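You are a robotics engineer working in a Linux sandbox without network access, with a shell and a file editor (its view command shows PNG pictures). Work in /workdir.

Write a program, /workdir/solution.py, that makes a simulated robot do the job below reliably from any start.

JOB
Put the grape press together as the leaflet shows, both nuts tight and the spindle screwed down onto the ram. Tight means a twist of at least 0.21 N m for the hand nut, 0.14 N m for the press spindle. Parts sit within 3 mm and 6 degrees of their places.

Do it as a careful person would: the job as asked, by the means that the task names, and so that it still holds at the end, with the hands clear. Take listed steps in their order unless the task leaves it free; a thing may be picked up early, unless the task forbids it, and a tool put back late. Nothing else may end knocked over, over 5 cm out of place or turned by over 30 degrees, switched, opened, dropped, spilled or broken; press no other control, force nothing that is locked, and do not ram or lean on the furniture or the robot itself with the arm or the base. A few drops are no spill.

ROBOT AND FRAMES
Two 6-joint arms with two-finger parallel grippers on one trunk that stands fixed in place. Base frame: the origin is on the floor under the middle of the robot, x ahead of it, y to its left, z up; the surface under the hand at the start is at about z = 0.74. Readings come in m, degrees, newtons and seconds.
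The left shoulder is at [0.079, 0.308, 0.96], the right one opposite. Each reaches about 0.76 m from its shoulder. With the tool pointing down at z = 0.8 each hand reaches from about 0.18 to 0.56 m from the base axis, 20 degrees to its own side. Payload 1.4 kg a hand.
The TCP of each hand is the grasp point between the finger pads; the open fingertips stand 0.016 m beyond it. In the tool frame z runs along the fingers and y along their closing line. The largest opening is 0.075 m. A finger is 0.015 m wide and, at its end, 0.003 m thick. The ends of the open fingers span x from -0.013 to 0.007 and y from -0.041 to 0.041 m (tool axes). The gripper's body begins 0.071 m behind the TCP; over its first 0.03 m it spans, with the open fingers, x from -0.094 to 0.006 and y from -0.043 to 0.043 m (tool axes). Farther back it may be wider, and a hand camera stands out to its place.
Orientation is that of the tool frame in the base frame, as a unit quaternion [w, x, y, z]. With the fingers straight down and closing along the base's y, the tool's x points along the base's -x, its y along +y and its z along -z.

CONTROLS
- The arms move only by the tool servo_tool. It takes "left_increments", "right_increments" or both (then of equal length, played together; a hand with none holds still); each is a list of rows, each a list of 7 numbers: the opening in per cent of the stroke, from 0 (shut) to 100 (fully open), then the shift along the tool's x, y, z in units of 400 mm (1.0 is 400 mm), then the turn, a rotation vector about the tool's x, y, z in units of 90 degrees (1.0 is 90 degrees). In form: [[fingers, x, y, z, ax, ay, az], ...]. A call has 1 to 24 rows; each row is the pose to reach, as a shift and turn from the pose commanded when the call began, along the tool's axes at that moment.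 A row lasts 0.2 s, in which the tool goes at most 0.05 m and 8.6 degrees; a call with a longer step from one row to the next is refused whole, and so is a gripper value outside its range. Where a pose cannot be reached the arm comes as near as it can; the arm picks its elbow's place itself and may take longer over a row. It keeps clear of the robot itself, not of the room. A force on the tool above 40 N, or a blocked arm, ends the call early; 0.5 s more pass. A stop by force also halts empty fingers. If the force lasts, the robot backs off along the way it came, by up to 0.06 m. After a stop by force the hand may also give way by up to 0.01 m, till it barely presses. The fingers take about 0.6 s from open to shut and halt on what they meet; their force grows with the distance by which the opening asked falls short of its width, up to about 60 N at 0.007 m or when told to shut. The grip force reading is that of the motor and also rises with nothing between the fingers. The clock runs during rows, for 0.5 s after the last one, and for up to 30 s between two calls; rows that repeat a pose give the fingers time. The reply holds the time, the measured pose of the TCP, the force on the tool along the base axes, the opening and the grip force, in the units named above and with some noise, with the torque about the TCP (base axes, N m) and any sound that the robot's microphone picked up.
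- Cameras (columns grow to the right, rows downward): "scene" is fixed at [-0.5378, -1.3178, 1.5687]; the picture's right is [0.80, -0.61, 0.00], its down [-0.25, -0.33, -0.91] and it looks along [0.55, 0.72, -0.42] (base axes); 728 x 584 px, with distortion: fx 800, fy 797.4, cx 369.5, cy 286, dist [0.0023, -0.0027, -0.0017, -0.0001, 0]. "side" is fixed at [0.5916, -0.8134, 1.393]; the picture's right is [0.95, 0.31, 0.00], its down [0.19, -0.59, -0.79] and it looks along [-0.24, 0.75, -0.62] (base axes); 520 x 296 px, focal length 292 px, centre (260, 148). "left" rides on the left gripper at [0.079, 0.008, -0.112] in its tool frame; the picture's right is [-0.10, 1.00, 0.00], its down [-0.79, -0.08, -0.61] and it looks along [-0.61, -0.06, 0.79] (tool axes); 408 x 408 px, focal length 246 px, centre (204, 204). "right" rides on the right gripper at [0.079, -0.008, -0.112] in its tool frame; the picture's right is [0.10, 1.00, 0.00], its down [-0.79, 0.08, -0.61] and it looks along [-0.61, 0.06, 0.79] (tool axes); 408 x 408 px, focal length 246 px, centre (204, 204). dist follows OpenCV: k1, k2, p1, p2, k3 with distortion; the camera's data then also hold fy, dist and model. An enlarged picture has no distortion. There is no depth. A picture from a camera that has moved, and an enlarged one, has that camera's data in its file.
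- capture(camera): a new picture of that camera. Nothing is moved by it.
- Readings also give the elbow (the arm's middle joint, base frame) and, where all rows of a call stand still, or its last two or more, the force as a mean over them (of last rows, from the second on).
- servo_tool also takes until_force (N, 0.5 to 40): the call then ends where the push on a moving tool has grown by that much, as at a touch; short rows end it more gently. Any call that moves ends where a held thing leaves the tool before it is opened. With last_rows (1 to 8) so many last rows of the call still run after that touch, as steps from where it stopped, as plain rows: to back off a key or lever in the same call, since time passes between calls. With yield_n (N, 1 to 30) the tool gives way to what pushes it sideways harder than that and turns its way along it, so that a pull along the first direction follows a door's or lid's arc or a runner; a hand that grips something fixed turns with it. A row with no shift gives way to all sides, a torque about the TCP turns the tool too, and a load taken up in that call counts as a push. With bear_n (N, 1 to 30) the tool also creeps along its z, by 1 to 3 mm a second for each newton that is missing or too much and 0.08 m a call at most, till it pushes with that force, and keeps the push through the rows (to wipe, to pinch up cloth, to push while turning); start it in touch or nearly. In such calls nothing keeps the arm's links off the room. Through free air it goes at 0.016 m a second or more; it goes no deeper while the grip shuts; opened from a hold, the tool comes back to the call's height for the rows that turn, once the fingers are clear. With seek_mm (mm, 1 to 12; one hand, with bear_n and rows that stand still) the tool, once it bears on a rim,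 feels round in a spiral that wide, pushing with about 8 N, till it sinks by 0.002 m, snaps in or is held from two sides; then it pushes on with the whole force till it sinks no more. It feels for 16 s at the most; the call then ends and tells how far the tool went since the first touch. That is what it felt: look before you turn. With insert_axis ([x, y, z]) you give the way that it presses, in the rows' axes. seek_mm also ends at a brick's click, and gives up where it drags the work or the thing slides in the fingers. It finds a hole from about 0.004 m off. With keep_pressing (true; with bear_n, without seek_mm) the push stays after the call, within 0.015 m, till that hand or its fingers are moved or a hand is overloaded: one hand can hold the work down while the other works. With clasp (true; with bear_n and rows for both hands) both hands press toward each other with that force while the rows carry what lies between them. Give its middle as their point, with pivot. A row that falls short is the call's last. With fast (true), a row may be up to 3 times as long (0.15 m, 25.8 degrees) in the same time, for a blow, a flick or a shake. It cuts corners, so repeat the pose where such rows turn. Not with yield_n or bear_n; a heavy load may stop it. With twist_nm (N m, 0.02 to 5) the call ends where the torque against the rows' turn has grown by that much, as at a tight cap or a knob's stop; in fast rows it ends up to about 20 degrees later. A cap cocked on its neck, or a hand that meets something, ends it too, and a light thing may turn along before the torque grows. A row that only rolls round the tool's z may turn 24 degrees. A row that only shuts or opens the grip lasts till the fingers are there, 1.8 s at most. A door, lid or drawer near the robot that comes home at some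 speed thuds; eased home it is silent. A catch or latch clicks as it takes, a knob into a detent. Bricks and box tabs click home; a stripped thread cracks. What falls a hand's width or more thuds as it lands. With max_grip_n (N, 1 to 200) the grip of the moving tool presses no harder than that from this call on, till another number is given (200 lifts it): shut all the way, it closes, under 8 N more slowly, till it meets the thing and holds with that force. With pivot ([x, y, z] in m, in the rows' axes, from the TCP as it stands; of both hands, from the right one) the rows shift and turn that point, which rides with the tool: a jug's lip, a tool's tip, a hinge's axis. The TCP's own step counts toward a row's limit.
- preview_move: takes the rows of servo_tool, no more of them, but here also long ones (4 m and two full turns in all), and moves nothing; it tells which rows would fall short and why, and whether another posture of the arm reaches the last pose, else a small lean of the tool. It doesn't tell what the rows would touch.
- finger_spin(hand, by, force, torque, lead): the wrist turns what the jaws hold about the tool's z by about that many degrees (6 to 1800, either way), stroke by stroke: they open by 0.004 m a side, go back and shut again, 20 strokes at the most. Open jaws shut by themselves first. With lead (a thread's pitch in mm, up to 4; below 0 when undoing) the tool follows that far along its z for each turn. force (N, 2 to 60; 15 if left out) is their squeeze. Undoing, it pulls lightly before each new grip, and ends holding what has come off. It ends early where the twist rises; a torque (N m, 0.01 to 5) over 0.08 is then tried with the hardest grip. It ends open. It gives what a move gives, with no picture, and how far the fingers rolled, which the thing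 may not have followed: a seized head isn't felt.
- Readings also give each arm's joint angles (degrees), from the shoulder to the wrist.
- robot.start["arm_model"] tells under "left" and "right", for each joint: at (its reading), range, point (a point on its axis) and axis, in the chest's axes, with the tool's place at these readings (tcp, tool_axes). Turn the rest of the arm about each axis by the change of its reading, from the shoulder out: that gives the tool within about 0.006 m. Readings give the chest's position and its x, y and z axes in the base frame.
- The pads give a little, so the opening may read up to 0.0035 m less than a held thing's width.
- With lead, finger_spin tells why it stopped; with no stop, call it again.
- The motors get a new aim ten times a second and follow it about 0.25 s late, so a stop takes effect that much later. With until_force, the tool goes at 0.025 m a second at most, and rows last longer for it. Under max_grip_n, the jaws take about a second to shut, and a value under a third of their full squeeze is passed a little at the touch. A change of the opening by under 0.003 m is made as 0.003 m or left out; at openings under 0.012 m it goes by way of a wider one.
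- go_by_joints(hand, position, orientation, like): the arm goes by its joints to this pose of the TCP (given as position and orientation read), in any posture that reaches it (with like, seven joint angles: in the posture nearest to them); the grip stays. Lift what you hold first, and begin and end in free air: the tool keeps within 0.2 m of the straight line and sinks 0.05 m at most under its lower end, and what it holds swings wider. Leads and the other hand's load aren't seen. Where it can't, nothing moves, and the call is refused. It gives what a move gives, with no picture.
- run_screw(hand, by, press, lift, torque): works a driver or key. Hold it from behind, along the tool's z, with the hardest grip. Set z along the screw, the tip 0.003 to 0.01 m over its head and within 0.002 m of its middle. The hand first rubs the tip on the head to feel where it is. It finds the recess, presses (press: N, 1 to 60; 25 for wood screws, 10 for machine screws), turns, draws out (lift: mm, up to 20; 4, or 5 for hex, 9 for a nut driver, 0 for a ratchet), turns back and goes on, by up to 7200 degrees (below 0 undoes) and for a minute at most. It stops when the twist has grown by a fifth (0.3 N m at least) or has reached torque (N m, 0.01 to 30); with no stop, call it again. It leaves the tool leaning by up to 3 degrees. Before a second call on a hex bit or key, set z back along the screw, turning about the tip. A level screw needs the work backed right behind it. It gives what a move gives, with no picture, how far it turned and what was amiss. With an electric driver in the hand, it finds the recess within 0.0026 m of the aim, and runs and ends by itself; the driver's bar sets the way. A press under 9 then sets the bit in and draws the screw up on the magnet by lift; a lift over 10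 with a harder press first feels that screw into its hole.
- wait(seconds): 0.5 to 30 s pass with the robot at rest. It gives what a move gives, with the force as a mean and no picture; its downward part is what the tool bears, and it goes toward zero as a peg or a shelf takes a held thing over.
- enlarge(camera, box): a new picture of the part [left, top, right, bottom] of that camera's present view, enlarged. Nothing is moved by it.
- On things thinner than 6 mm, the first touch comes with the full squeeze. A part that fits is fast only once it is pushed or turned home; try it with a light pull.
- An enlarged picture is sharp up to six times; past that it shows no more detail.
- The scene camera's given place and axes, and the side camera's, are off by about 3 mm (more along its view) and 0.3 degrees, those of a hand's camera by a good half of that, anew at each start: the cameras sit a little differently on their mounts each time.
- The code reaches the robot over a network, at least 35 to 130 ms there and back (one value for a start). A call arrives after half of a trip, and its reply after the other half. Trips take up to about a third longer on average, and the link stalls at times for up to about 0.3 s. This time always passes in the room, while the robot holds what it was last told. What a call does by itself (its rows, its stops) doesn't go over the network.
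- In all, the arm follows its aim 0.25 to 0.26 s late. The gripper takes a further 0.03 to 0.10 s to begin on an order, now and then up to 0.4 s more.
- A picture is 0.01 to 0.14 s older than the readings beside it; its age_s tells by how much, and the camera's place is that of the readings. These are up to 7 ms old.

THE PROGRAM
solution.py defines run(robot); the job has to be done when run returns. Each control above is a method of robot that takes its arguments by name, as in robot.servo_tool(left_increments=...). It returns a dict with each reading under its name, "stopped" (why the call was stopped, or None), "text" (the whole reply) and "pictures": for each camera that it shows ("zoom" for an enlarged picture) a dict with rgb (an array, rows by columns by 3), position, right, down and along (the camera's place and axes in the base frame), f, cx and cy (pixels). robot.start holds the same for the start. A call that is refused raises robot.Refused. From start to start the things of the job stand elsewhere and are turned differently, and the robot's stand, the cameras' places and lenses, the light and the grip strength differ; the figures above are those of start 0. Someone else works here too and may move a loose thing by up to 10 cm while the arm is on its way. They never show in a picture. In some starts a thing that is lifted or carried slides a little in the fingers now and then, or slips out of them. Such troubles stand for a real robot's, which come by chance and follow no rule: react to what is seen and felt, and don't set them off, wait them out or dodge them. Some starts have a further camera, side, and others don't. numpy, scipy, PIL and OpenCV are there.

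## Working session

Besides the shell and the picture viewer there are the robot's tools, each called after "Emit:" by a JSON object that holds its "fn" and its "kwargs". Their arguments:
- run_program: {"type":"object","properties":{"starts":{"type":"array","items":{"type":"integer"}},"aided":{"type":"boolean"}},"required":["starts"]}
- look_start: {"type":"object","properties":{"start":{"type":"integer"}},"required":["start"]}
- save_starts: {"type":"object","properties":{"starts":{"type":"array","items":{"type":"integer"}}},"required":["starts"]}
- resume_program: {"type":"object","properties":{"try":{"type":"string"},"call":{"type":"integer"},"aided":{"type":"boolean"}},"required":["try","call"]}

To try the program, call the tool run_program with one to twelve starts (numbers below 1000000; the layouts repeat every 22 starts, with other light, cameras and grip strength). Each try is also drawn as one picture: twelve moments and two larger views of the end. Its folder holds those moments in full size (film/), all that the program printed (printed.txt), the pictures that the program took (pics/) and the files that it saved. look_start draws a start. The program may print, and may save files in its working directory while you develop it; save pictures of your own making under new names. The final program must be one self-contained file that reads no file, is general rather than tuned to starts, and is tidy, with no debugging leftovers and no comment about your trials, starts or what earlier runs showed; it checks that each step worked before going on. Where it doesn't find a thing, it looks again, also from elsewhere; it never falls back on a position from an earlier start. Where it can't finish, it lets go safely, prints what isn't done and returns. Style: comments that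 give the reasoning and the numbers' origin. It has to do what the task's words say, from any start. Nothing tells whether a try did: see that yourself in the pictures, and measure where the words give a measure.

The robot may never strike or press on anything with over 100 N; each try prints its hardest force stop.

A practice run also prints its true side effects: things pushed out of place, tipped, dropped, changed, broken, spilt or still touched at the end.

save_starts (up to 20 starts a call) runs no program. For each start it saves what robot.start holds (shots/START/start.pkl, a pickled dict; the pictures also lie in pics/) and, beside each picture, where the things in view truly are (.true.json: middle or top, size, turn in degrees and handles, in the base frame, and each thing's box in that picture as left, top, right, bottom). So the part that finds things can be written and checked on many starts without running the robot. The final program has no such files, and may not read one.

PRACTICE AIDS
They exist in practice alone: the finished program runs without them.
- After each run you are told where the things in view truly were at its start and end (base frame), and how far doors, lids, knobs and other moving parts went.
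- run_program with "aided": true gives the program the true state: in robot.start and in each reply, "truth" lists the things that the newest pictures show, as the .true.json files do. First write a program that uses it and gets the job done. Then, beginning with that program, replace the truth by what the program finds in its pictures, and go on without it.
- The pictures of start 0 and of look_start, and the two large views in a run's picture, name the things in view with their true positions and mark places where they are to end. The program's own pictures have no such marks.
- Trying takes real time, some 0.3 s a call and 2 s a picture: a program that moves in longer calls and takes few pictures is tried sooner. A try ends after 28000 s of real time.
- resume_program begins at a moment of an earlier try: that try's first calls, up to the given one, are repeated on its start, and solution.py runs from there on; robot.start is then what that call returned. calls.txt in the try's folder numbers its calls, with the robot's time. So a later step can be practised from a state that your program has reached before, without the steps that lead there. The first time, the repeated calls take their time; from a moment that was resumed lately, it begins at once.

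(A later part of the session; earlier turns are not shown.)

```bash
cd /workdir && cat src/i_work.py
```

```text
# ---------------------------------------------------------------------------
# What a hand can do
# ---------------------------------------------------------------------------
FULL_GRIP = 200         # as max_grip_n, no limit
WRIST_FRICTION = 0.08   # N m; the most that the twist reads while a knob turns freely
CREEP = 3.6 * MM        # a step in tight spots
# How the tool has to stand for a spot to be in the middle of the picture's free part: the spot's distance
# from the shoulder, the tool's distance, its height and its lean. The tallest thing's top is at 1.0 m.
VANTAGE = np.array([[0.15, 0.18, 1.0, -8], [0.2, 0.2, 1.0, -3], [0.37, 0.29, 1.02, 10], [0.555, 0.38, 1.05, 22],
                    [0.67, 0.47, 1.05, 25]])
PARKED = 62, 0.2, 1.03, 10


class Worker:
    def __init__(self, world, planner, hand):
        self.world, self.planner, self.hand, self.arm = world, planner, hand, hand.arm
        self.parked = False
        self.gripped = 0        # the opening with which the part in the hand was taken

    @property
    def held(self):
        return next((thing for thing in self.world.known() if thing.parent is self.hand), None)

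    # --- moving

    def joints(self, poses):
        """What the joints read when the tool truly is at these poses."""
        q = self.arm.joints(np.array(poses)) - self.hand.offset
        if slack(q).min() < -2 * DEG:
            raise Trouble(f"the {self.arm.side} arm doesn't reach")
        self.parked = False
        return q

    def slide(self, T, step=10 * MM):
        """Takes the tool straight to a pose, by `step` a row. It strays by a few mm."""
        way = gap(self.hand.pose, T)
        count = math.ceil(max(norm(way[:3]), 0.15 * norm(way[3:]), 1e-6) / step)
        self.arm.follow(self.joints([nudged(self.hand.pose, way * (k + 1) / count) for k in range(count)]))

    def creep(self, T, way):
        """Takes the tool from `way` off a pose to that pose, in steps that each correct the last.

        Returns how far it is left behind. The arm is soft, so if something is in the way the tool just
        lags, pushing with about a newton for every 3 mm; what is then learnt of its friction is void.
        """
        learnt, lag = (self.arm.band.copy(), self.arm.band_doubt.copy()), 0
        for share in np.linspace(1, 0, math.ceil(norm(way) / CREEP) + 1)[1:]:
            self.arm.step(self.joints(shift(*way * share) @ T))
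            lag = gap(T, self.hand.pose)[:3] @ unit(way)
            if lag > share * norm(way) + 1.6 * CREEP:
                break
        self.arm.band, self.arm.band_doubt = learnt
        return lag

    def settle(self, T, within, tip=(0, 0, 0)):
        self.arm.settle(self.joints(T), within, tip)

    def travel(self, q):
        held, self.parked = self.held, False
        for via in Surroundings(self.world, self.hand).path(q, max(self.arm.opening, self.arm.width), held):
            self.arm.follow([via - self.hand.offset], 0.7 if held else 1.0)

    def roomy(self, T):
        """The nearest pose over T, straight up or up toward the shoulder, that has room to come and go."""
        inward = unit((self.arm.base - T[:3, 3]) * (X + Y))
        around, best = Surroundings(self.world, self.hand), []
        for way in (Z, Z + 0.5 * inward, Z + 1.5 * inward):
            rises = np.arange(0, 0.12, 0.008) / norm(way)
            poses = np.array([shift(*way * rise) @ T for rise in rises])
            q = self.arm.joints(poses)
            room = around.clearance(q, max(self.arm.opening, self.arm.width), self.held)
            reached = slack(q - self.hand.offset) > min(2 * DEG, slack(q[0] - self.hand.offset) - DEG)
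            passable = np.minimum.accumulate(reached & (room > min(room[0], 5 * MM) - 1.5 * MM))
            best += zip(np.minimum(room, ROOM)[passable] - 0.05 * rises[passable] * norm(way) ** 2, poses[passable])
        return max(best, key=lambda entry: entry[0])[1]

    def rise(self):
        T = self.roomy(self.hand.pose)
        if norm(gap(self.hand.pose, T)) > 4 * MM:
            self.slide(T)

    def retreat(self):
        """Gets the hand out of wherever a step has failed, and checks that it still holds its part."""
        self.arm.relax()
        if self.held:
            self.arm.fingers(0)
            if self.arm.opening < self.gripped / 2:
                self.world.lose(self.held)
                self.arm.carry(0)
        elif self.arm.width == 0:
            self.arm.fingers(self.arm.opening + GAP)
        if not self.held and Surroundings(self.world, self.hand).clearance(self.hand.q[None], self.arm.opening)[0] < ROOM / 2:
            self.slide(self.hand.pose @ shift(0, 0, -REACH_IN), 7 * MM)
        self.rise()

    def posture(self, heading, distance, height, lean):
        yaw = self.arm.sign * heading * DEG
        place = self.arm.base[:2] + distance * radial(yaw / DEG)[:2]
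        return self.arm.joints(placed(*place, height, yaw) @ turn(Y * (180 - lean) * DEG))

    def park(self):
        if not self.parked:
            self.rise()
            self.travel(self.posture(*PARKED))
            self.parked = True

    # --- looking

    def scout(self, spot):
        """Looks at a spot on the table for the things that are missing."""
        x, y, _ = spot - self.arm.base
        heading = np.clip(self.arm.sign * math.atan2(y, x) / DEG, -65, 110)
        if not self.held:
            self.arm.width = 10 * MM
        self.rise()
        self.travel(self.posture(heading, *(np.interp(math.hypot(x, y), VANTAGE[:, 0], row) for row in VANTAGE.T[1:])))
        self.world.look(self.hand)
        self.world.search(self.hand)

    def glance(self, thing, place=None, margin=0.012):
        """Measures a thing closely, and with it what it is to be put on. True if the thing was seen."""
        points = apply(thing.pose, thing.shape.skin)
        base = [other for other in self.world.known([thing]) if place and place.owner and other.root is place.owner.root]
        if place and place.guided:
            points = np.vstack([points, points - Z * 0.02])
        return thing in self.world.look(self.hand, base + [thing], np.vstack([points + margin, points - margin]))

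    def study(self, thing, place=None):
        """A glance that has to show where the thing is."""
        world = self.world
        seen = self.glance(thing, place)
        for swing in (12, 35):
            if not seen and thing.held:
                # It may have slid, or swung about the line between the pads.
                world.belief.loosen(thing, along_own(thing.pose, spread((4, 1, 4), (3, swing, 3)), self.hand.pose))
                seen = self.glance(thing, place, 0.025)
        if not seen:
            if thing.known and not thing.held:
                world.lose(thing)
            raise Trouble(f"the {thing.kind.name} isn't seen where it should be")
        # Its place may be out of the picture, as long as other things there tell where it is.
        if place and place.owner and not (place.owner.known and world.doubt(thing, place.owner) < 4 * MM):
            raise Trouble(f"the {place.owner.kind.name} isn't seen where it should be")

    # --- taking and putting

    def best_turn(self, thing, place, grip):
        costs = self.planner.rate(self.hand, thing, place, [grip], spare=0.15)[0]
        if costs.min() == np.inf:
            raise Trouble(f"no room for the hand at the {thing.kind.name}")
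        return thing.kind.turns[costs.argmin()]

    def reach_for(self, thing, grip, spin):
        """Brings the open fingers round a thing. `spin` is the one of its equal turns to take it by."""
        def target(back):
            return thing.place.pose @ spin @ grip.pose @ shift(0, 0, -back)

        planned, known = target(0), self.world.known()
        self.arm.width = Surroundings(self.world, self.hand).opening(planned, grip.width)
        self.travel(self.arm.joints(self.roomy(target(REACH_IN))))
        self.study(thing)
        if len(self.world.known()) < len(known) or norm(gap(planned, target(0)) * [1, 1, 1, 0.1, 0.1, 0.1]) > 20 * MM:
            raise Trouble("something has been moved")
        if Surroundings(self.world, self.hand, [thing]).clearance(self.arm.joints(target(0)[None]), self.arm.width) < -2 * MM:
            raise Trouble(f"no room for the hand at the {thing.kind.name}")
        self.slide(target(REACH_IN))
        self.settle(target(REACH_IN), 1.5 * MM)
        self.study(thing)
        self.settle(target(REACH_IN), 2 * MM)
        self.slide(target(0), 5 * MM)
        self.settle(target(0), 1.2 * MM)

    def pick(self, thing, grip):
        place = thing.place
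        spin = self.best_turn(thing, place, grip)
        self.reach_for(thing, grip, spin)
        self.arm.fingers(0, max_grip_n=FULL_GRIP)
        if abs(self.arm.opening - grip.square.width + 1.5 * MM) > 5 * MM:
            self.let_go(grip.width)
            raise Trouble(f"the fingers didn't shut on the {thing.kind.name} as they should")
        self.world.grasp(self.hand, thing, grip.square)
        self.gripped = self.arm.opening
        start = self.hand.pose
        for stop in place.way[::-1] if place.owner and not place.guided else place.way[:1]:
            self.slide(shift(*stop) @ start, 8 * MM)
        self.rise()
        self.glance(thing)

    def let_go(self, width):
        """Opens the fingers and draws them back."""
        self.arm.carry(0)
        self.arm.relax()
        self.arm.fingers(width + GAP)
        self.slide(self.hand.pose @ shift(0, 0, -REACH_IN), 7 * MM)

    def put(self, thing, place):
        spin = self.best_turn(thing, place, thing.grip)

        def target(stop):
            return shift(*stop) @ place.pose @ spin @ thing.grip.pose

        def line_up(stop, within):
            for _ in range(4):
                self.study(thing, place)
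                off = gap(self.hand.pose @ inv(thing.grip.pose), shift(*stop) @ place.pose @ spin)
                if max(norm(off[:2]), abs(off[2]) / 2, thing.shape.radius * abs(off[5]), 0.04 * norm(off[3:])) < within:
                    break
                self.settle(target(stop), 0.8 * within, thing.local[:3, 3])
                # Over a short way the readings are as good as another look.
                if norm(off[:3]) < 3 * within:
                    break

        def go_in(aside):
            last = None
            for stop, within in zip(place.way, place.stops[:, 2]):
                stop = stop + aside
                if last is None or norm(last - stop) > 15 * MM:
                    self.slide(target(stop), 8 * MM)
                    self.settle(target(stop), within, thing.local[:3, 3])
                elif self.creep(target(stop), last - stop) > CREEP:
                    return False
                line_up(stop, within)
                last = stop
            # Whatever a part could catch on is over 10 mm high, but for the spindle's hole, which is 8 mm deep.
            return self.lower(target(aside), last - aside, (4 if thing.kind is SPINDLE else 6) * MM)

        self.travel(self.arm.joints(self.roomy(target(place.way[0]))))
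        self.study(thing, place)
        # What the pictures say may be off, most of all along the line of sight, so later tries aim a little aside.
        sight = unit(gap(self.world.cameras[self.hand].pose, place.pose)[:3] * (X + Y))
        asides = np.array([(0, 0), (0, 0), (1.5, 0), (-1.5, 0), (0, 1.2), (0, -1.2), (3, 0), (-3, 0)]) * MM
        for aside in asides @ [sight, np.cross(Z, sight)] if place.guided else np.zeros((3, 3)):
            if go_in(aside):
                break
            self.slide(shift(0, 0, 8 * MM) @ self.hand.pose, 4 * MM)
        else:
            self.slide(target(place.way[0]), 8 * MM)
            raise Trouble(f"the {thing.kind.name} doesn't go down into its place")
        width = thing.grip.width
        self.world.release(thing, place)
        self.let_go(width)
        self.study(thing, place)
        self.world.bed(thing, place)
        self.rise()

    def lower(self, T, way, short):
        """Lowers a part from `way` over its seat until it stands on it. False if it is held up over `short` above."""
        height = norm(way)
        if height > 25 * MM:
            if self.creep(shift(*way - Z * 3 * CREEP) @ T, Z * 3 * CREEP) > 1.3 * CREEP:
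                return False
            # From here on the rod leads it.
            for height in np.linspace(height - 3 * CREEP, 5 * MM, 2 + int(height / 0.05))[1:]:
                self.slide(shift(*unit(way) * height) @ T, 6 * MM)
                if gap(T, self.hand.pose)[2] > height + 10 * MM:
                    return False
        # Pushed farther than this, the soft wrist would slide the part aside.
        beyond = 1 * MM
        return self.creep(shift(0, 0, -beyond) @ T, unit(way) * (height + beyond)) < beyond + short

    def tug(self, pan, grip):
        """Draws the pan a little toward the shoulder by one of its rods."""
        self.reach_for(pan, grip, UPRIGHT)
        self.clutch(pan, FULL_GRIP)
        start, way = self.hand.pose, unit((self.arm.base - self.hand.pose[:3, 3]) * (X + Y))
        # The pan slides at some 10 N, by which time the soft arm's command is 30 mm ahead.
        for _ in range(12):
            self.arm.send([shift(*way * step * MM) @ self.arm.command for step in (3, 6, 6)])
            drawn = gap(start, self.hand.pose)[:3] * (X + Y)
            if norm(drawn) > 25 * MM:
                break
        # A plate of this size, pulled at a rod, swings about a point half as far beyond its middle.
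        lever = (start[:3, 3] - pan.pose[:3, 3]) * (X + Y) * 1.5
        swing = np.cross(lever, drawn) / (lever @ lever)
        pan.local = shift(*drawn) @ turn(swing, start[:3, 3]) @ pan.local
        self.world.belief.loosen(pan, pan.play(5, 4))
        self.let_go(grip.width)
        self.study(pan)
        self.rise()

    def clutch(self, thing, force):
        """Shuts the fingers on a thing that stays where it is."""
        self.arm.fingers(0, max_grip_n=force)
        if abs(self.arm.opening - thing.kind.grips[0].width) > 4 * MM:
            raise Trouble(f"the fingers didn't shut on the {thing.kind.name} as they should")

    # --- screwing

    def screw(self, thing, thread, grip, angles):
        """Turns a knob down its thread in strokes through `angles`, until it is tight."""
        def poses(angles):
            top, left = thing.place.pose, max(0, thread.miss(thing)[2])
            sunk = np.clip(thread.pitch * (angles[0] - angles) / math.tau, 0, left)
            axis = placed(*thread.pose[:2, 3], top[2, 3], yaw_of(top))
            return [axis @ placed(0, 0, -down, angle) @ grip.pose for down, angle in zip(sunk, angles)]

        def stiff(path):
            # The pads' friction is about 1, so they slip at half as much again as the twist that is asked for.
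            self.clutch(thing, max(6, 1.5 * thread.torque / thing.kind.grips[0].width))
            return self.arm.follow(self.joints(path[1:]), twist_nm=0.3) or self.arm.torque[2] > 1.5 * WRIST_FRICTION

        def tight(path):
            # A hard grip doesn't creep, so at rest the reading tells the twist, to within the wrist's friction.
            self.clutch(thing, 45)
            for T in path[1:]:
                self.arm.follow(self.joints([T]))
                if self.arm.torque[2] > 1.6 * thread.torque + WRIST_FRICTION:
                    return True
            return False

        self.reach_for(thing, grip, turn(Z * angles[0]))
        turns = max(0, thread.miss(thing)[2]) / thread.pitch
        down = False
        for stroke in range(int(1.5 * turns * math.tau / (angles[0] - angles[-1])) + 6):
            run = angles[0] - np.arange(0, 40, 4) * DEG if down else angles
            path = poses(run)
            thread.tight, down = (tight(path), False) if down else (False, stiff(path))
            reached = np.argmin([norm(gap(T, self.hand.pose)[3:]) for T in path])
            thing.local = thing.local @ placed(0, 0, gap(path[0], path[reached])[2], run[reached] - run[0])
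            self.world.belief.loosen(thing, spread((0.1, 0.1, 0.3 * thread.pitch / MM), (0.1, 0.1, 20)))
            thread.start.local = shift(0, 0, thread.miss(thing)[2]) @ thread.local
            if thread.tight:
                break
            self.arm.relax()
            self.arm.fingers(grip.width + GAP)
            self.arm.follow(self.joints(poses(run[reached::-1])))
            if stroke % 3 == 2 and self.glance(thing, thread):
                down |= thread.miss(thing)[2] < 0.2 * MM
            self.settle(poses(angles)[0], (1.2 if down else 2.5) * MM)
        self.let_go(grip.width)
        self.glance(thing, thread)
        self.rise()
        thread.tight = thread.tight and thread.miss(thing)[2] < 3 * MM
        if not thread.tight:
            raise Trouble(f"the {thing.kind.name} doesn't get tight on its seat")
```

```bash
cd /workdir && cat src/j_job.py
```

```text
# ---------------------------------------------------------------------------
# The job
# ---------------------------------------------------------------------------
BAR_SEAT = FLOOR + TUBE_LENGTH
NUT_SEAT = BAR_SEAT + BAR_HEIGHT
RAM_TOP = FLOOR + DISH_FLOOR + RAM_HEIGHT
NUT_START, SPINDLE_START = 155, 139     # how far they slide down before their threads catch
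TRIES = 10


class EyePair(Socket):
    """A staple's place follows the two eyes as they truly stand."""

    def __init__(self, pan, halves, side):
        super().__init__(pan, STAPLE, shift(0, side * EYE_Y * MM, (FLOOR + EYE_TOP - LEG) * MM), over(LEG), True)
        self.halves = halves

    @property
    def pose(self):
        if any(half.parent is not self.owner for half in self.halves):
            return super().pose
        both = np.array([(EYE_X, y, EYE_TOP - LEG) for y in (-EYE_Y, EYE_Y)]) * MM
        eyes = np.vstack([apply(inv(self.owner.pose) @ half.pose, both) for half in self.halves])
        first, second = sorted(eyes[np.argsort(lengths(eyes - self.local[:3, 3]))[:2]].tolist())
        (x, y, _), (dx, dy, _) = np.add(first, second) / 2, np.subtract(second, first)
        return self.owner.pose @ placed(x, y, self.local[2, 3], math.atan2(dy, dx))


class Thread(Socket):
    """Where a knob is when it is tight. `start` is the place that it is screwed down from."""

    def __init__(self, owner, kind, x, tight, caught, top, pitch, torque):
        super().__init__(owner, kind, shift(x * MM, 0, tight * MM), guided=True)
        self.start = Socket(owner, kind, shift(x * MM, 0, caught * MM), over(top - caught), True)
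        self.pitch, self.torque, self.tight = pitch * MM, torque, False


def leaflet_steps(world):
    """The places in the press, in the leaflet's order. Those of one step may be filled in any order."""
    pan, bar, sides = world.one(PAN), world.one(BAR), (-1, 1)

    def on_pan(kind, x, z, stops, guided=False, yaw=0):
        return Socket(pan, kind, placed(x * MM, 0, z * MM, yaw), stops, guided)

    # A half has 2 to 3 mm of room between the dish (17 mm high) and the pan's ring (11.6 mm). It comes
    # down a little to the outside, clear of the dish and the other half, and moves in over the ring.
    sideways = (12, 95, 4), (12, 27, 2), (12, 14.5, 2), (0, 14.5, 1), (0, 2, 0.9)
    return [[on_pan(DISH, 0, FLOOR, [(0, 25, 4), (0, 11, 2.5), (0, 2, 0.8)])],
            [on_pan(HALF, 0, FLOOR, sideways, yaw=yaw) for yaw in (0, math.pi)],
            [EyePair(pan, world.all(HALF), side) for side in sides],
            [on_pan(RAM, 0, FLOOR + DISH_FLOOR, [(0, 92, 2.5), (0, 26, 2), (0, 16.5, 1.3), (0, 2, 0.9)])],
            [on_pan(TUBE, side * ROD_X, FLOOR, over(ROD_TOP - FLOOR), True) for side in sides],
            [on_pan(BAR, 0, BAR_SEAT, over(ROD_TOP - BAR_SEAT), True)],
            [Thread(pan, NUT, side * ROD_X, NUT_SEAT, NUT_START, ROD_TOP, 1.25, 0.21) for side in sides],
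            [Thread(bar, SPINDLE, 0, RAM_TOP - BAR_SEAT, SPINDLE_START - BAR_SEAT, BAR_HEIGHT, 3, 0.14)]]


# Where to look for things: headings outward from each shoulder (degrees) and distances. The second round fills the gaps.
LOOKOUTS = ([(-25, 0.25), (-60, 0.33), (-45, 0.55), (-8, 0.55), (30, 0.5), (25, 0.28)],
            [(70, 0.25), (110, 0.25), (68, 0.52), (12, 0.67), (10, 0.4), (-28, 0.67), (-30, 0.4), (-62, 0.5), (-45, 0.15), (0, 0.15)])


class Job:
    def __init__(self, robot):
        self.world = World(robot)
        self.planner = Planner(self.world)
        self.workers = {hand: Worker(self.world, self.planner, hand) for hand in self.world.hands}
        self.steps = leaflet_steps(self.world)
        self.shunned = {thing: [] for thing in self.world.things}
        self.puts = collections.Counter()
        self.pan_spots = []
        self.steps_done = 0

    def worker(self, hand):
        """The hand's Worker, once the other arm is out of its way."""
        for other in self.workers.values():
            if other.hand is not hand:
                other.park()
        return self.workers[hand]

    def survey(self, kinds):
        """Looks at one spot after another until all things of these kinds are found. Leads come first."""
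        world, visited = self.world, []
        spots = [(hand, hand.arm.base + distance * radial(hand.arm.sign * heading))
                 for lookouts in LOOKOUTS for hand in world.hands for heading, distance in lookouts]
        if world.leads:
            spots.sort(key=lambda entry: min(norm((entry[1] - lead)[:2]) for lead in world.leads))
        while spots and not all(thing.known for kind in kinds for thing in world.all(kind)):
            while world.leads:
                lead = world.leads.pop()
                if len(visited) < 40 and all(norm((lead - spot)[:2]) > 0.07 for spot in visited):
                    spots.insert(0, (min(world.hands, key=lambda hand: norm(lead - hand.arm.base)), lead))
            hand, spot = spots.pop(0)
            world.thorough |= len(visited) >= 2 * len(LOOKOUTS[0])
            visited.append(spot)
            self.worker(hand).scout(spot)
        world.leads.clear()

    def seated(self, goal):
        """Whether a part sits in the place, with a margin to the 3 mm allowed that narrows with each try."""
        thing = self.world.sitter(goal)
        if not thing:
            return False
        miss = goal.miss(thing)
        aside = (adjoint(shift(*-thing.shape.middle * (X + Y))) @ miss)[:2]
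        allowed = (2 + 0.5 * max(self.puts[goal] - 1, 0) + 2 * goal.guided) * MM
        return (max(norm(aside), abs(miss[5]) * thing.shape.radius * (not goal.guided)) < allowed
                and miss[2] < 5 * MM and norm(miss[3:5]) < (5 + 3 * goal.guided) * DEG)

    def fill(self, goal):
        """Brings a part to its place in the press."""
        if goal not in self.world.sockets:
            self.world.sockets.append(goal)
        for _ in range(14):
            if self.seated(goal):
                return
            sitter = self.world.sitter(goal)
            loose = [thing for thing in self.world.all(goal.kind) if thing.known and thing.root is not goal.owner.root]
            routes = []
            for spare in (1, 0.5):
                for thing in [sitter] if sitter else [thing for thing in loose if thing.held] or loose:
                    with contextlib.suppress(Trouble):
                        routes.append((*self.planner.route(thing, goal, self.shunned[thing], spare), thing))
                if routes:
                    break
            else:
                raise Trouble(f"no {goal.kind.name} can be brought to its place")
            hand, grip, place, _, thing = min(routes, key=lambda route: route[3])
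            worker = self.worker(hand)
            if thing.held:
                worker.put(thing, place)
                self.puts[place] += 1
            else:
                self.shunned[thing].append((hand, grip.square))
                worker.pick(thing, grip)
                self.shunned[thing].pop()
        raise Trouble(f"the {goal.kind.name} doesn't stay in its place")

    def bring_near(self):
        """Flat-sided parts don't let the tool lean for reach. Where it would be lacking, the pan is drawn nearer."""
        world, pan = self.world, self.world.one(PAN)
        places = [goal for step in self.steps[:-2] for goal in step]
        # A tug takes the rod 25 mm along, so the pan ends within 45 mm and 20 degrees of where it stood.
        while len(self.pan_spots) < 2 and all(norm(pan.pose[:3, 3] - spot) < 18 * MM for spot in self.pan_spots):
            # Within easy reach, no place costs over 3.
            hard = [goal.pose[:3, 3] for k, goal in enumerate(places) if goal.kind in (STAPLE, BAR) and all(
                self.planner.rate(hand, world.one(goal.kind), goal, goal.kind.grips, planned=places[:k]).min() > 3.5
                for hand in world.hands)]
            hand = hard and min(world.hands, key=lambda hand: norm(hand.arm.base - hard[0]))
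            if not hard or norm((hand.arm.base - hard[0])[:2]) < 0.4:
                return
            side = apply(inv(pan.pose), hand.arm.base)[0]
            near_rod = [grip for grip in PAN.grips if grip.pose[0, 3] * side > 0]
            self.pan_spots.append(pan.pose[:3, 3])
            self.worker(hand).tug(pan, near_rod[self.planner.rate(hand, pan, pan.place, near_rod).argmin()])

    def done(self, goal):
        return goal.tight if isinstance(goal, Thread) else self.seated(goal)

    def complete(self, goal):
        self.survey([PAN, goal.kind])
        if goal.kind is DISH and not any(worker.held for worker in self.workers.values()):
            self.bring_near()
        if not isinstance(goal, Thread):
            return self.fill(goal)
        self.fill(goal.start)
        thing = self.world.sitter(goal.start)
        hand, grip, angles = self.planner.strokes(thing, goal)
        self.worker(hand).screw(thing, goal, grip, angles)

    def persist(self, action, *arguments, tries=TRIES):
        """Tries an action until it works. Returns what went wrong last if it never does."""
        reason = None
        for _ in range(tries):
            try:
                for worker in self.workers.values():
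                    if reason and not worker.parked:
                        worker.retreat()
                return action(*arguments)
            except (Trouble, self.world.robot.Refused) as trouble:
                reason = str(trouble)
        return reason

    def clear_hands(self):
        """Sets down what a hand still holds, and parks both arms."""
        for hand, worker in self.workers.items():
            if worker.held:
                self.worker(hand).put(worker.held, self.planner.haven(worker.held))
        for worker in self.workers.values():
            worker.park()

    def assemble(self):
        """Returns why it had to stop, or None."""
        self.persist(self.clear_hands)
        self.persist(self.survey, KINDS, tries=3)
        for step in self.steps[self.steps_done:]:
            if not self.world.one(PAN).known and (self.persist(self.survey, [PAN]) or not self.world.one(PAN).known):
                return "the pan isn't found"
            # The farther place comes first, so that no part is in the arm's way; then both are checked again.
            for goal in 2 * sorted(step, key=lambda goal: -apply(goal.pose, goal.kind.shape.middle)[0]):
                reason = not self.done(goal) and self.persist(self.complete, goal)
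                if reason:
                    return reason
            self.steps_done += 1
        return None


def run(robot):
    job = Job(robot)
    reason = job.assemble()
    job.persist(job.clear_hands, tries=3)
    if reason:
        print(f"Not done: {', '.join(step[0].kind.name for step in job.steps[job.steps_done:])}, because {reason}.")
    else:
        print("The press is put together, with the nuts and the spindle tight.")
```

```bash
cd /workdir && cat src/h_plan.py src/e_kinds.py
```

```text
# ---------------------------------------------------------------------------
# Planning: which hand takes a part how, where it changes grip, and how the arm gets there
# ---------------------------------------------------------------------------
ROOM = 20 * MM          # kept on the way; the arm strays by up to half as much from its path
GAP = 12 * MM           # how much wider than a part the fingers open
REACH_IN = 32 * MM      # from this far back the fingers go in straight
REGRIP = 2.5            # the cost of setting a part down and taking it up again


class Surroundings:
    """All that an arm has to keep clear of, leaving out the things in `but`."""

    def __init__(self, world, hand, but=()):
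        self.hand = hand
        self.solids = [world.trunk] + [(thing.shape, thing.pose) for thing in world.known(but) if not thing.held]
        other = next(h for h in world.hands if h is not hand)
        self.other = [balls[FINGERS:] for balls in other.arm.balls(other.q, other.arm.opening)]

    def balls(self, q, opening):
        """The arm's balls; those of body and links, which were measured more coarsely, are made larger."""
        centres, radii = self.hand.arm.balls(q, opening)
        return centres, radii + np.where(np.arange(len(radii)) < FINGERS, 0, radii / 5)

    @staticmethod
    def distance(centres, radii, solids):
        """The least distance of each set of balls from the solids, up to a little over ROOM."""
        least = np.full(centres.shape[:-1], 1.5 * ROOM)
        radii = np.broadcast_to(radii, least.shape)
        for shape, pose in solids:
            local = apply(inv(pose), centres)
            near = np.maximum(shape.bounds[0] - local, local - shape.bounds[1]).max(axis=-1) < radii + least
            least[near] = np.minimum(least[near], shape.distance(local[near]) - radii[near])
        return least.min(axis=-1)

    def clearance(self, q, opening, held=None):
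        """How far the arm and what it holds are from everything else, for a stack of postures."""
        centres, radii = self.balls(q, opening)
        apart = (lengths(centres[:, FINGERS:, None] - self.other[0]) - self.other[1]).min(axis=-1) - radii[FINGERS:]
        if held:
            T = self.hand.arm.tool(q) @ held.local
            centres = np.concatenate([centres, held.shape.skin @ T[:, :3, :3].swapaxes(1, 2) + T[:, None, :3, 3]], axis=1)
            radii = np.r_[radii, np.zeros(len(held.shape.skin))]
        return np.minimum.reduce([self.distance(centres, radii, self.solids), apart.min(axis=-1),
                                  (centres[..., 2] - radii).min(axis=-1) - TABLE])

    def opening(self, tool, width):
        """The opening that gives the fingers the most room on their way in to a pose."""
        q = self.hand.arm.joints(np.array([tool @ shift(0, 0, -back) for back in np.linspace(0, REACH_IN, 5)]))
        openings = np.minimum(width + GAP * np.array([0.7, 1, 1.3, 1.6, 2]), STROKE)
        rooms = [self.distance(*(part[..., :FINGERS, :] if part.ndim > 1 else part[:FINGERS] for part in self.balls(q, opening)),
                               self.solids).min() - opening / 20 for opening in openings]
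        return openings[np.argmax(rooms)]

    def path(self, goal, opening, held=None):
        """Postures to go through from the present one to the goal: straight if that is clear, else by higher ones."""
        arm, ends = self.hand.arm, np.array([self.hand.q, goal])
        raised = [(1 - share) * ends[0] + share * ends[1] + np.array([0, -back, fold, back - fold - tip, 0, 0]) * DEG
                  for share in (0, 0.5, 1) for back in (6, 14, 28, 45) for fold in (-12, 5, 25) for tip in (0, 20)]
        nodes = np.vstack([ends, np.clip(raised, LOWEST + 3 * DEG, HIGHEST - 3 * DEG)])
        tight, places = self.clearance(ends, opening, held), arm.tool(ends)[:, :3, 3]

        def clear(q, room):
            # Next to its ends the way may be as narrow as they are.
            away = lengths(arm.tool(q)[:, None, :3, 3] - places)
            return self.clearance(q, opening, held) > np.minimum(room, (tight - 1.5 * MM + 0.15 * away).min(axis=1))

        for room in (ROOM, ROOM / 2):
            free = nodes[clear(nodes, room)]
            costs = lengths((free[:, None] - free) * [1, 1, 1, 0.6, 0.5, 0.3]) + 0.2
            tried = set()
            while len(tried) < 150:
                total, before = shortest_path(costs, indices=0, return_predecessors=True)
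                if total[1] == np.inf:
                    break
                way = [1]
                while way[0]:
                    way.insert(0, before[way[0]])
                legs = [leg for leg in zip(way, way[1:]) if leg not in tried]
                if not legs:
                    return list(free[way[1:]])
                i, j = legs[0]
                tried.add((i, j))
                if not clear(np.linspace(free[i], free[j], 3 + int(norm(free[j] - free[i]) / (2.5 * DEG))), room).all():
                    costs[i, j] = costs[j, i] = np.inf
        raise Trouble(f"the {arm.side} arm finds no clear way")


class Planner:
    def __init__(self, world):
        self.world = world

    def rate(self, hand, thing, place, grips, roughly=False, spare=1.0, planned=()):
        """The cost of each grip on the thing at a place, for each of its equal turns; inf where it won't do.

        `roughly` asks only whether the arm reaches; `spare` scales the margins asked for; `planned` are
        places to count as filled.
        """
        tools = place.pose @ thing.kind.turns @ np.array([grip.pose for grip in grips])[:, None]
        # The pads are to lie beside the part, not over and under it.
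        askew = np.abs(tools[..., 2, 1])
        costs = np.where(askew < 0.6, 4 * askew + [[grip.cost] for grip in grips], np.inf)
        fit = np.nonzero(costs < np.inf)
        # The empty hand comes and goes along its fingers, the part along the place's way.
        poses = [tools[fit] @ shift(0, 0, -back) for back in ((0,) if roughly else (0, 0.4 * REACH_IN, REACH_IN))]
        poses += [shift(*stop) @ tools[fit] for stop in place.way[:1 if roughly else None]]
        q = hand.arm.joints(np.stack(poses, axis=1))
        loose = slack(q - hand.offset).min(axis=1)
        # A stretched arm is softer, and a wrist bent far sideways follows less well.
        stretch = ramp(q[:, 0, 2], 75 * DEG, LOWEST[2]) + (q[:, 0, 4] / HIGHEST[4]) ** 2
        own = np.where(loose > spare * 2.5 * DEG, stretch + 2 * ramp(loose, 14 * DEG, 2.5 * DEG) ** 2, np.inf)
        if not roughly:
            around = Surroundings(self.world, hand, [thing])
            around.solids += [(other.kind.shape, other.pose) for other in planned]
            widths = np.array([grip.width for grip in grips])[fit[0]]
            for width in set(widths):
                some = (widths == width) & (own < np.inf)
                centres, radii = around.balls(q[some], width + GAP)
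                room = around.distance(centres, radii, around.solids).min(axis=1, initial=1)
                # The open fingers also have to get past the part itself, which looks the same at every turn.
                itself = around.distance(centres[:, :3], radii, [(thing.shape, place.pose)]).min(axis=1, initial=1)
                # A lean that is a little off takes the camera and the body much farther off than the fingers.
                table = (centres[:, 0, :, 2] - radii - 6 * MM * (np.arange(len(radii)) >= FINGERS)).min(axis=1, initial=1) - TABLE
                own[some] += np.where(np.minimum.reduce([room, itself, table]) > (spare - 0.5) * 3 * MM,
                                      3 * ramp(room, 14 * MM, 0) ** 2 + 2 * ramp(itself, 4.5 * MM, 1.5 * MM), np.inf)
            if place.owner:
                landmarks = apply(place.owner.root.pose, place.owner.root.shape.skin[:60])
                own += 2 * ramp(self.world.cameras[hand].shows(shift(*place.way[-1]) @ tools[fit], landmarks), 0.15, 0)
        if place.guided and thing.kind is SPINDLE:
            # From above, its knob hides its tip.
            eyes = (inv(place.pose) @ tools[fit] @ self.world.cameras[hand].local)[:, :3, 3]
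            own += 5 * ramp(unit(eyes)[:, 2], math.cos(29 * DEG), math.cos(17 * DEG))
        costs[fit] += own
        return costs

    def spare_places(self, thing):
        """Where the thing can be set down between grips: in its holder, or on the table amid the other things."""
        kind, others = thing.kind, self.world.known([thing])
        places = [rack for rack in self.world.racks
                  if rack.kind is kind and rack.owner.known and self.world.sitter(rack) in (None, thing)]
        points = np.vstack([apply(other.pose, other.shape.skin) for other in self.world.known() if not other.held])
        table = cv2.convexHull(points[points[:, 2] < TABLE + 0.03, :2].astype(np.float32))
        cells = np.array([(x, y, 0) for x in np.arange(0.22, 0.66, 0.035) for y in np.arange(-0.45, 0.75, 0.035)
                          if cv2.pointPolygonTest(table, (float(x), float(y)), True) > 0.6 * kind.shape.radius])
        solids = [(other.shape, other.pose) for other in others]
        for rest, wobble in zip(kind.rests + kind.falls, kind.wobbles):
            for pose in kind.lying(30, [rest]):
                room = Surroundings.distance(apply(pose, kind.shape.skin[:60]) + cells[:, None], 0, solids)
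                places += [Socket(None, kind, shift(*cell) @ pose, wobble=wobble) for cell in cells[room > ROOM]]
        return places

    def haven(self, thing):
        """The nearest spare place in which the hand can set down what it holds."""
        for place in sorted(self.spare_places(thing), key=lambda place: norm(gap(thing.pose, place.pose)[:3]) + place.wobble):
            if self.rate(thing.parent, thing, place, [thing.grip], spare=0.4).min() < np.inf:
                return place
        raise Trouble(f"there is no place to set the {thing.kind.name} down")

    def takes(self, thing, shunned, spare):
        """For each hand and grip: the cost of taking the thing where it is, and the Grip to go in with."""
        place, grips, found = thing.place, thing.kind.grips, []
        for hand in self.world.hands:
            found += zip(self.rate(hand, thing, place, grips, spare=spare).min(axis=1), grips)
        if min(cost for cost, _ in found) > 4:
            for k, (hand, grip) in enumerate(itertools.product(self.world.hands, grips)):
                costs = self.rate(hand, thing, place, grip.makeshifts, spare=0.6 * spare).min(axis=1) + 1
                if costs.min() < found[k][0]:
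                    found[k] = costs.min(), grip.makeshifts[costs.argmin()]
        return [(cost + 4 * shunned.count((hand, grip.square)), grip)
                for (cost, grip), hand in zip(found, np.repeat(self.world.hands, len(grips)))]

    def route(self, thing, goal, shunned=(), spare=1.0):
        """The first leg of the best way to the goal: the hand, its Grip, the place to go to, and the whole cost.

        Each pair in `shunned` is a hand and a Grip that have failed on this thing.
        """
        kind, hands = thing.kind, self.world.hands
        holds = list(itertools.product(hands, kind.grips))
        if thing.held:
            first = [(np.inf, None)] * len(holds) + [(0, thing.grip)]
            holds.append((thing.parent, thing.grip))
        else:
            first = self.takes(thing, list(shunned), spare)

        def row(place, roughly):
            costs = [self.rate(hand, thing, place, kind.grips, roughly, spare).min(axis=1) for hand in hands]
            if thing.held:
                # A part that is in the hand already is worth narrower margins.
                costs.append(self.rate(thing.parent, thing, place, [holds[-1][1]], roughly, 0.4 * spare).min(axis=1))
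            return np.concatenate(costs) + (place is not goal) * (REGRIP + place.wobble) / 2

        taking = np.array([cost for cost, _ in first])
        places, costs = [goal], row(goal, False)[None]
        if (taking + costs[0]).min() > taking.min() + costs[0].min() + REGRIP or np.isinf(taking + costs[0]).all():
            places += self.spare_places(thing)
            costs = np.array([costs[0]] + [row(place, True) for place in places[1:]])
        # Places are checked for room only once the best way leads through them.
        checked = np.arange(len(places)) == 0
        while True:
            onward, steps = np.where(np.arange(len(places)) == 0, 0, np.inf), []
            for _ in range(3):
                totals = costs + onward[:, None]
                by_hold = totals.min(axis=0)
                steps.append((totals.argmin(axis=0), (costs + by_hold).argmin(axis=1)))
                onward[1:] = (costs + by_hold).min(axis=1)[1:]
            hold, total = (taking + by_hold).argmin(), (taking + by_hold).min()
            if total == np.inf:
                raise Trouble(f"no hand gets the {kind.name} to its place")
            way = [steps[-1][0][hold]]
            for next_place, next_hold in steps[-2::-1]:
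                way.append(next_place[next_hold[way[-1]]] if way[-1] else 0)
            if checked[way].all():
                return holds[hold][0], first[hold][1], places[way[0]], total
            for k in way:
                if not checked[k]:
                    costs[k], checked[k] = row(places[k], False), True
            # The longer the search, the more an unchecked place has to promise.
            costs[~checked] += 0.01

    def strokes(self, thing, thread):
        """The hand, the Grip and the turns to go through, clockwise, that screw a knob down in few and easy strokes."""
        kind, options = thing.kind, []
        wide = [Grip(grip.pose, min(grip.width + GAP, STROKE - GAP), grip.cost) for grip in kind.grips
                if grip.width > 0.03 and grip.pose[2, 2] < -0.3]
        ends = [Socket(None, kind, kind.stance(pose), [(0, 0, 0)]) for pose in (thing.pose, thread.pose)]
        for hand in self.world.hands:
            costs = np.maximum(*[self.rate(hand, thing, place, wide) for place in ends])
            for (grip, row), first, count in itertools.product(zip(wide, costs), range(len(kind.turns)), range(3, 14)):
                run = first - np.arange(count)
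                options.append((row[run].mean() + 12 / (count - 1), hand, grip, run * math.tau / len(kind.turns)))
        cost, *best = min(options, key=lambda option: option[0])
        if cost == np.inf:
            raise Trouble(f"no hand can turn the {kind.name}")
        return best


# ---------------------------------------------------------------------------
# The kinds of things: how they lie on the table, and where the fingers can take them
# ---------------------------------------------------------------------------
TABLE = 0.74
UPRIGHT = np.eye(4)
LEANS = range(-50, 71, 10)
LEVEL = [side * lean for side in (-1, 1) for lean in range(50, 141, 15)]     # for a round part that lies on its side


def tipped(axis, degrees, height):
    """A way to lie: tipped about an axis, with the origin that many mm over the table."""
    return shift(0, 0, height * MM) @ turn(axis * degrees * DEG)


class Grip:
    """A pose of the tool in a part's frame, with the part's width there."""

    def __init__(self, pose, width, cost=0.0, square=None):
        self.pose, self.width, self.cost, self.square = pose, width, cost, square or self

    @cached_property
    def makeshifts(self):
        """The same grip a little askew or shallower, for tight spots. Shutting the fingers squares the part up."""
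        grips = []
        for tip, cant, twist, back in itertools.product((0, 5), (0, -12, 12, -22, 22), (0, -15, 15, -30, 30), (0, 3)):
            askew = turn(Z * twist * DEG) @ turn(np.array([cant, -tip, 0]) * DEG, Z * 8 * MM)
            back += abs(cant) * DEG * self.width / MM / 3
            grips.append(Grip(self.pose @ askew @ shift(0, 0, -back * MM), self.width + (abs(cant) + abs(twist) / 2) / 8 * MM,
                              self.cost + (abs(cant) + abs(twist)) / 8 + back / 4, self))
        return grips


def grips(point, yaw, leans, depth, width, cost=0.0):
    """Grips with the pads on either side of `point` (mm), which lies `depth` beyond the TCP.

    The tool leans about its closing line, which gains reach. Leaning backward costs more: it puts the
    fingers between the camera and the part's lower end.
    """
    return [Grip(placed(*np.array(point) * MM, yaw * DEG) @ turn(Y * (180 - lean) * DEG) @ shift(0, 0, -depth * MM),
                 width * MM, cost + min(abs(lean), 90) * (0.01 if lean > 0 else 0.04)) for lean in leans]


class Kind:
    """`period` is the turn about its z (degrees) after which it looks the same; 0 for a smooth round thing.

    `rests` are the ways it usually lies, `falls` those after a fall. It may be set down in the first few of
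    them, at the costs given in `wobbles`.
    `mass` (kg) is reckoned from how far it makes the arm sag.
    """

    def __init__(self, name, shape, count, period, mass=0.0, rests=(UPRIGHT,), falls=(), grips=(), wobbles=(0,)):
        self.name, self.shape, self.count, self.period, self.mass = name, shape, count, period, mass
        self.rests, self.falls, self.grips, self.wobbles = list(rests), list(falls), grips, wobbles
        self.round = period < 90
        self.turns = spins(2, np.arange(0, 360, 15 if self.round else period) * DEG)    # all as good as each other
        self.stuff = int(np.bincount(shape.stuff, TELLING[shape.stuff]).argmax())

    def lying(self, step, rests):
        """Its poses on the table, `step` degrees apart, each with its middle over the origin."""
        poses = []
        for rest in rests:
            standing = abs(rest[2, 2]) > 0.99
            yaws = np.arange(0, max(self.period, 1) if standing else 360, step)
            rolls = (0, self.period / 2) if self.round and self.period and not standing else (0,)
            for yaw, roll in itertools.product(yaws, rolls):
                pose = turn(Z * yaw * DEG) @ rest @ turn(Z * roll * DEG)
                poses.append(shift(*-apply(pose, self.shape.middle)[:2], TABLE) @ pose)
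        return poses

    def stance(self, pose):
        """The pose with a round thing's roll taken out, so that its y lies level."""
        if not self.round:
            return pose
        axis, T = pose[:3, 2], pose.copy()
        T[:3, 1] = unit(np.cross(axis, X) if abs(axis[2]) > 0.9 else np.cross(Z, axis))
        T[:3, 0] = np.cross(T[:3, 1], axis)
        return T


# The grips keep the fingertips 3 mm or more over what the part stands on, at any lean.
PAN = Kind("pan", pan_shape(), 1, 360,
           grips=[g for x in (-ROD_X, ROD_X) for yaw in range(0, 360, 20) for g in grips((x, 0, 65), yaw, (50, 60), 0, 10)])
LEAFLET = Kind("leaflet", leaflet_shape(), 1, 360, rests=[tipped(X, 60, 5)])
HOLDER = Kind("parts holder", holder_shape(), 1, 360)
TUBE_STAND = Kind("spacer holder", tube_stand_shape(), 1, 180)
DISH = Kind("strainer dish", dish_shape(), 1, 0, 0.06,
            grips=[g for y in (-53.5, 53.5) for g in grips((0, y, 13), 0, LEANS[4:], 10, 3)])
SIEVE = sieve_shape()
HALF = Kind("basket half", half_shape(), 2, 360, 0.17, falls=[tipped(Y, 90, 66.3), tipped(Y, -90, -1.4)],
            grips=[g for stave in range(-60, 61, 20) for side in (-90, 90)
                   for g in grips(61.7 * radial(stave) + Z * 75, stave + side, LEANS[4:], 4, 8, abs(stave) / 60)]
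            + [g for y in (-71, 71) for yaw in (0, 180) for g in grips((EYE_X, y, 72), yaw, LEANS[6:], 6, 29, 4)])
STAPLE = Kind("staple", staple_shape(), 2, 180, 0.03, [UPRIGHT, tipped(X, 90, 6)], wobbles=(7, 0.5),
              grips=grips((0, 0, 31.5), 90, range(-30, 31, 10), 9.5, 32) + grips((0, 0, 34), 0, LEANS, 10, 12, 0.5)
              + [g for side in (-1, 1) for g in grips((0, -2.5 * side, 31.5), 90, side * np.arange(40, 131, 10), 11, 32)]
              + grips((0, 0, 37.7), 0, LEANS[5:], 10, 12, 1.5))
RAM = Kind("ram", ram_shape(), 1, 0, 0.12, falls=[tipped(Y, 111, 50.8)], wobbles=(0, 1),
           grips=grips((0, 0, 88), 0, LEANS, 4, 30) + grips((0, 0, 85), 0, LEVEL, 6, 30, 2))
TUBE = Kind("spacer tube", tube_shape(), 2, 0, 0.05, falls=[tipped(Y, 90, 9.5)], wobbles=(1, 2),
            grips=grips((0, 0, 100), 0, LEANS, 4, 19) + grips((0, 0, 80), 0, LEANS, 4, 19, 0.7)
            + grips((0, 0, 85), 0, LEVEL, 10, 19, 2))
BAR = Kind("crossbar", bar_shape(), 1, 180, 0.2,
           grips=[g for x in (0, -20, 20, -40, 40, -60, 60) for g in grips((x, 0, 15), 0, LEANS[1:10], 5, 30, abs(x) / 15)])
NUT = Kind("nut", nut_shape(), 2, 45, 0.02, falls=[tipped(Y, 90, 16), tipped(X, 180, NUT_HEIGHT)], wobbles=(0, 3),
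           grips=grips((0, 0, 11.5), 0, LEANS, 10, 31) + grips((0, 0, 9), 0, [*LEVEL, -170, -150, 150, 170], 11, 31, 2))
SPINDLE = Kind("spindle", spindle_shape(), 1, 60, 0.07, [tipped(Y, 73, 5), tipped(X, 180, SPINDLE_LENGTH), UPRIGHT],
               wobbles=(0, 3, 12), grips=grips((0, 0, 74.5), 0, range(-110, 131, 10), 6, 48)
               + [g for z in (25, 42) for side in (-1, 1) for g in grips((0, 0, z), 0, side * np.arange(50, 141, 10), 10, 11, 1)])
# Large things first: once they are known, their pieces can't be taken for small ones.
KINDS = PAN, LEAFLET, HALF, RAM, BAR, HOLDER, DISH, TUBE_STAND, TUBE, SPINDLE, NUT, STAPLE
```

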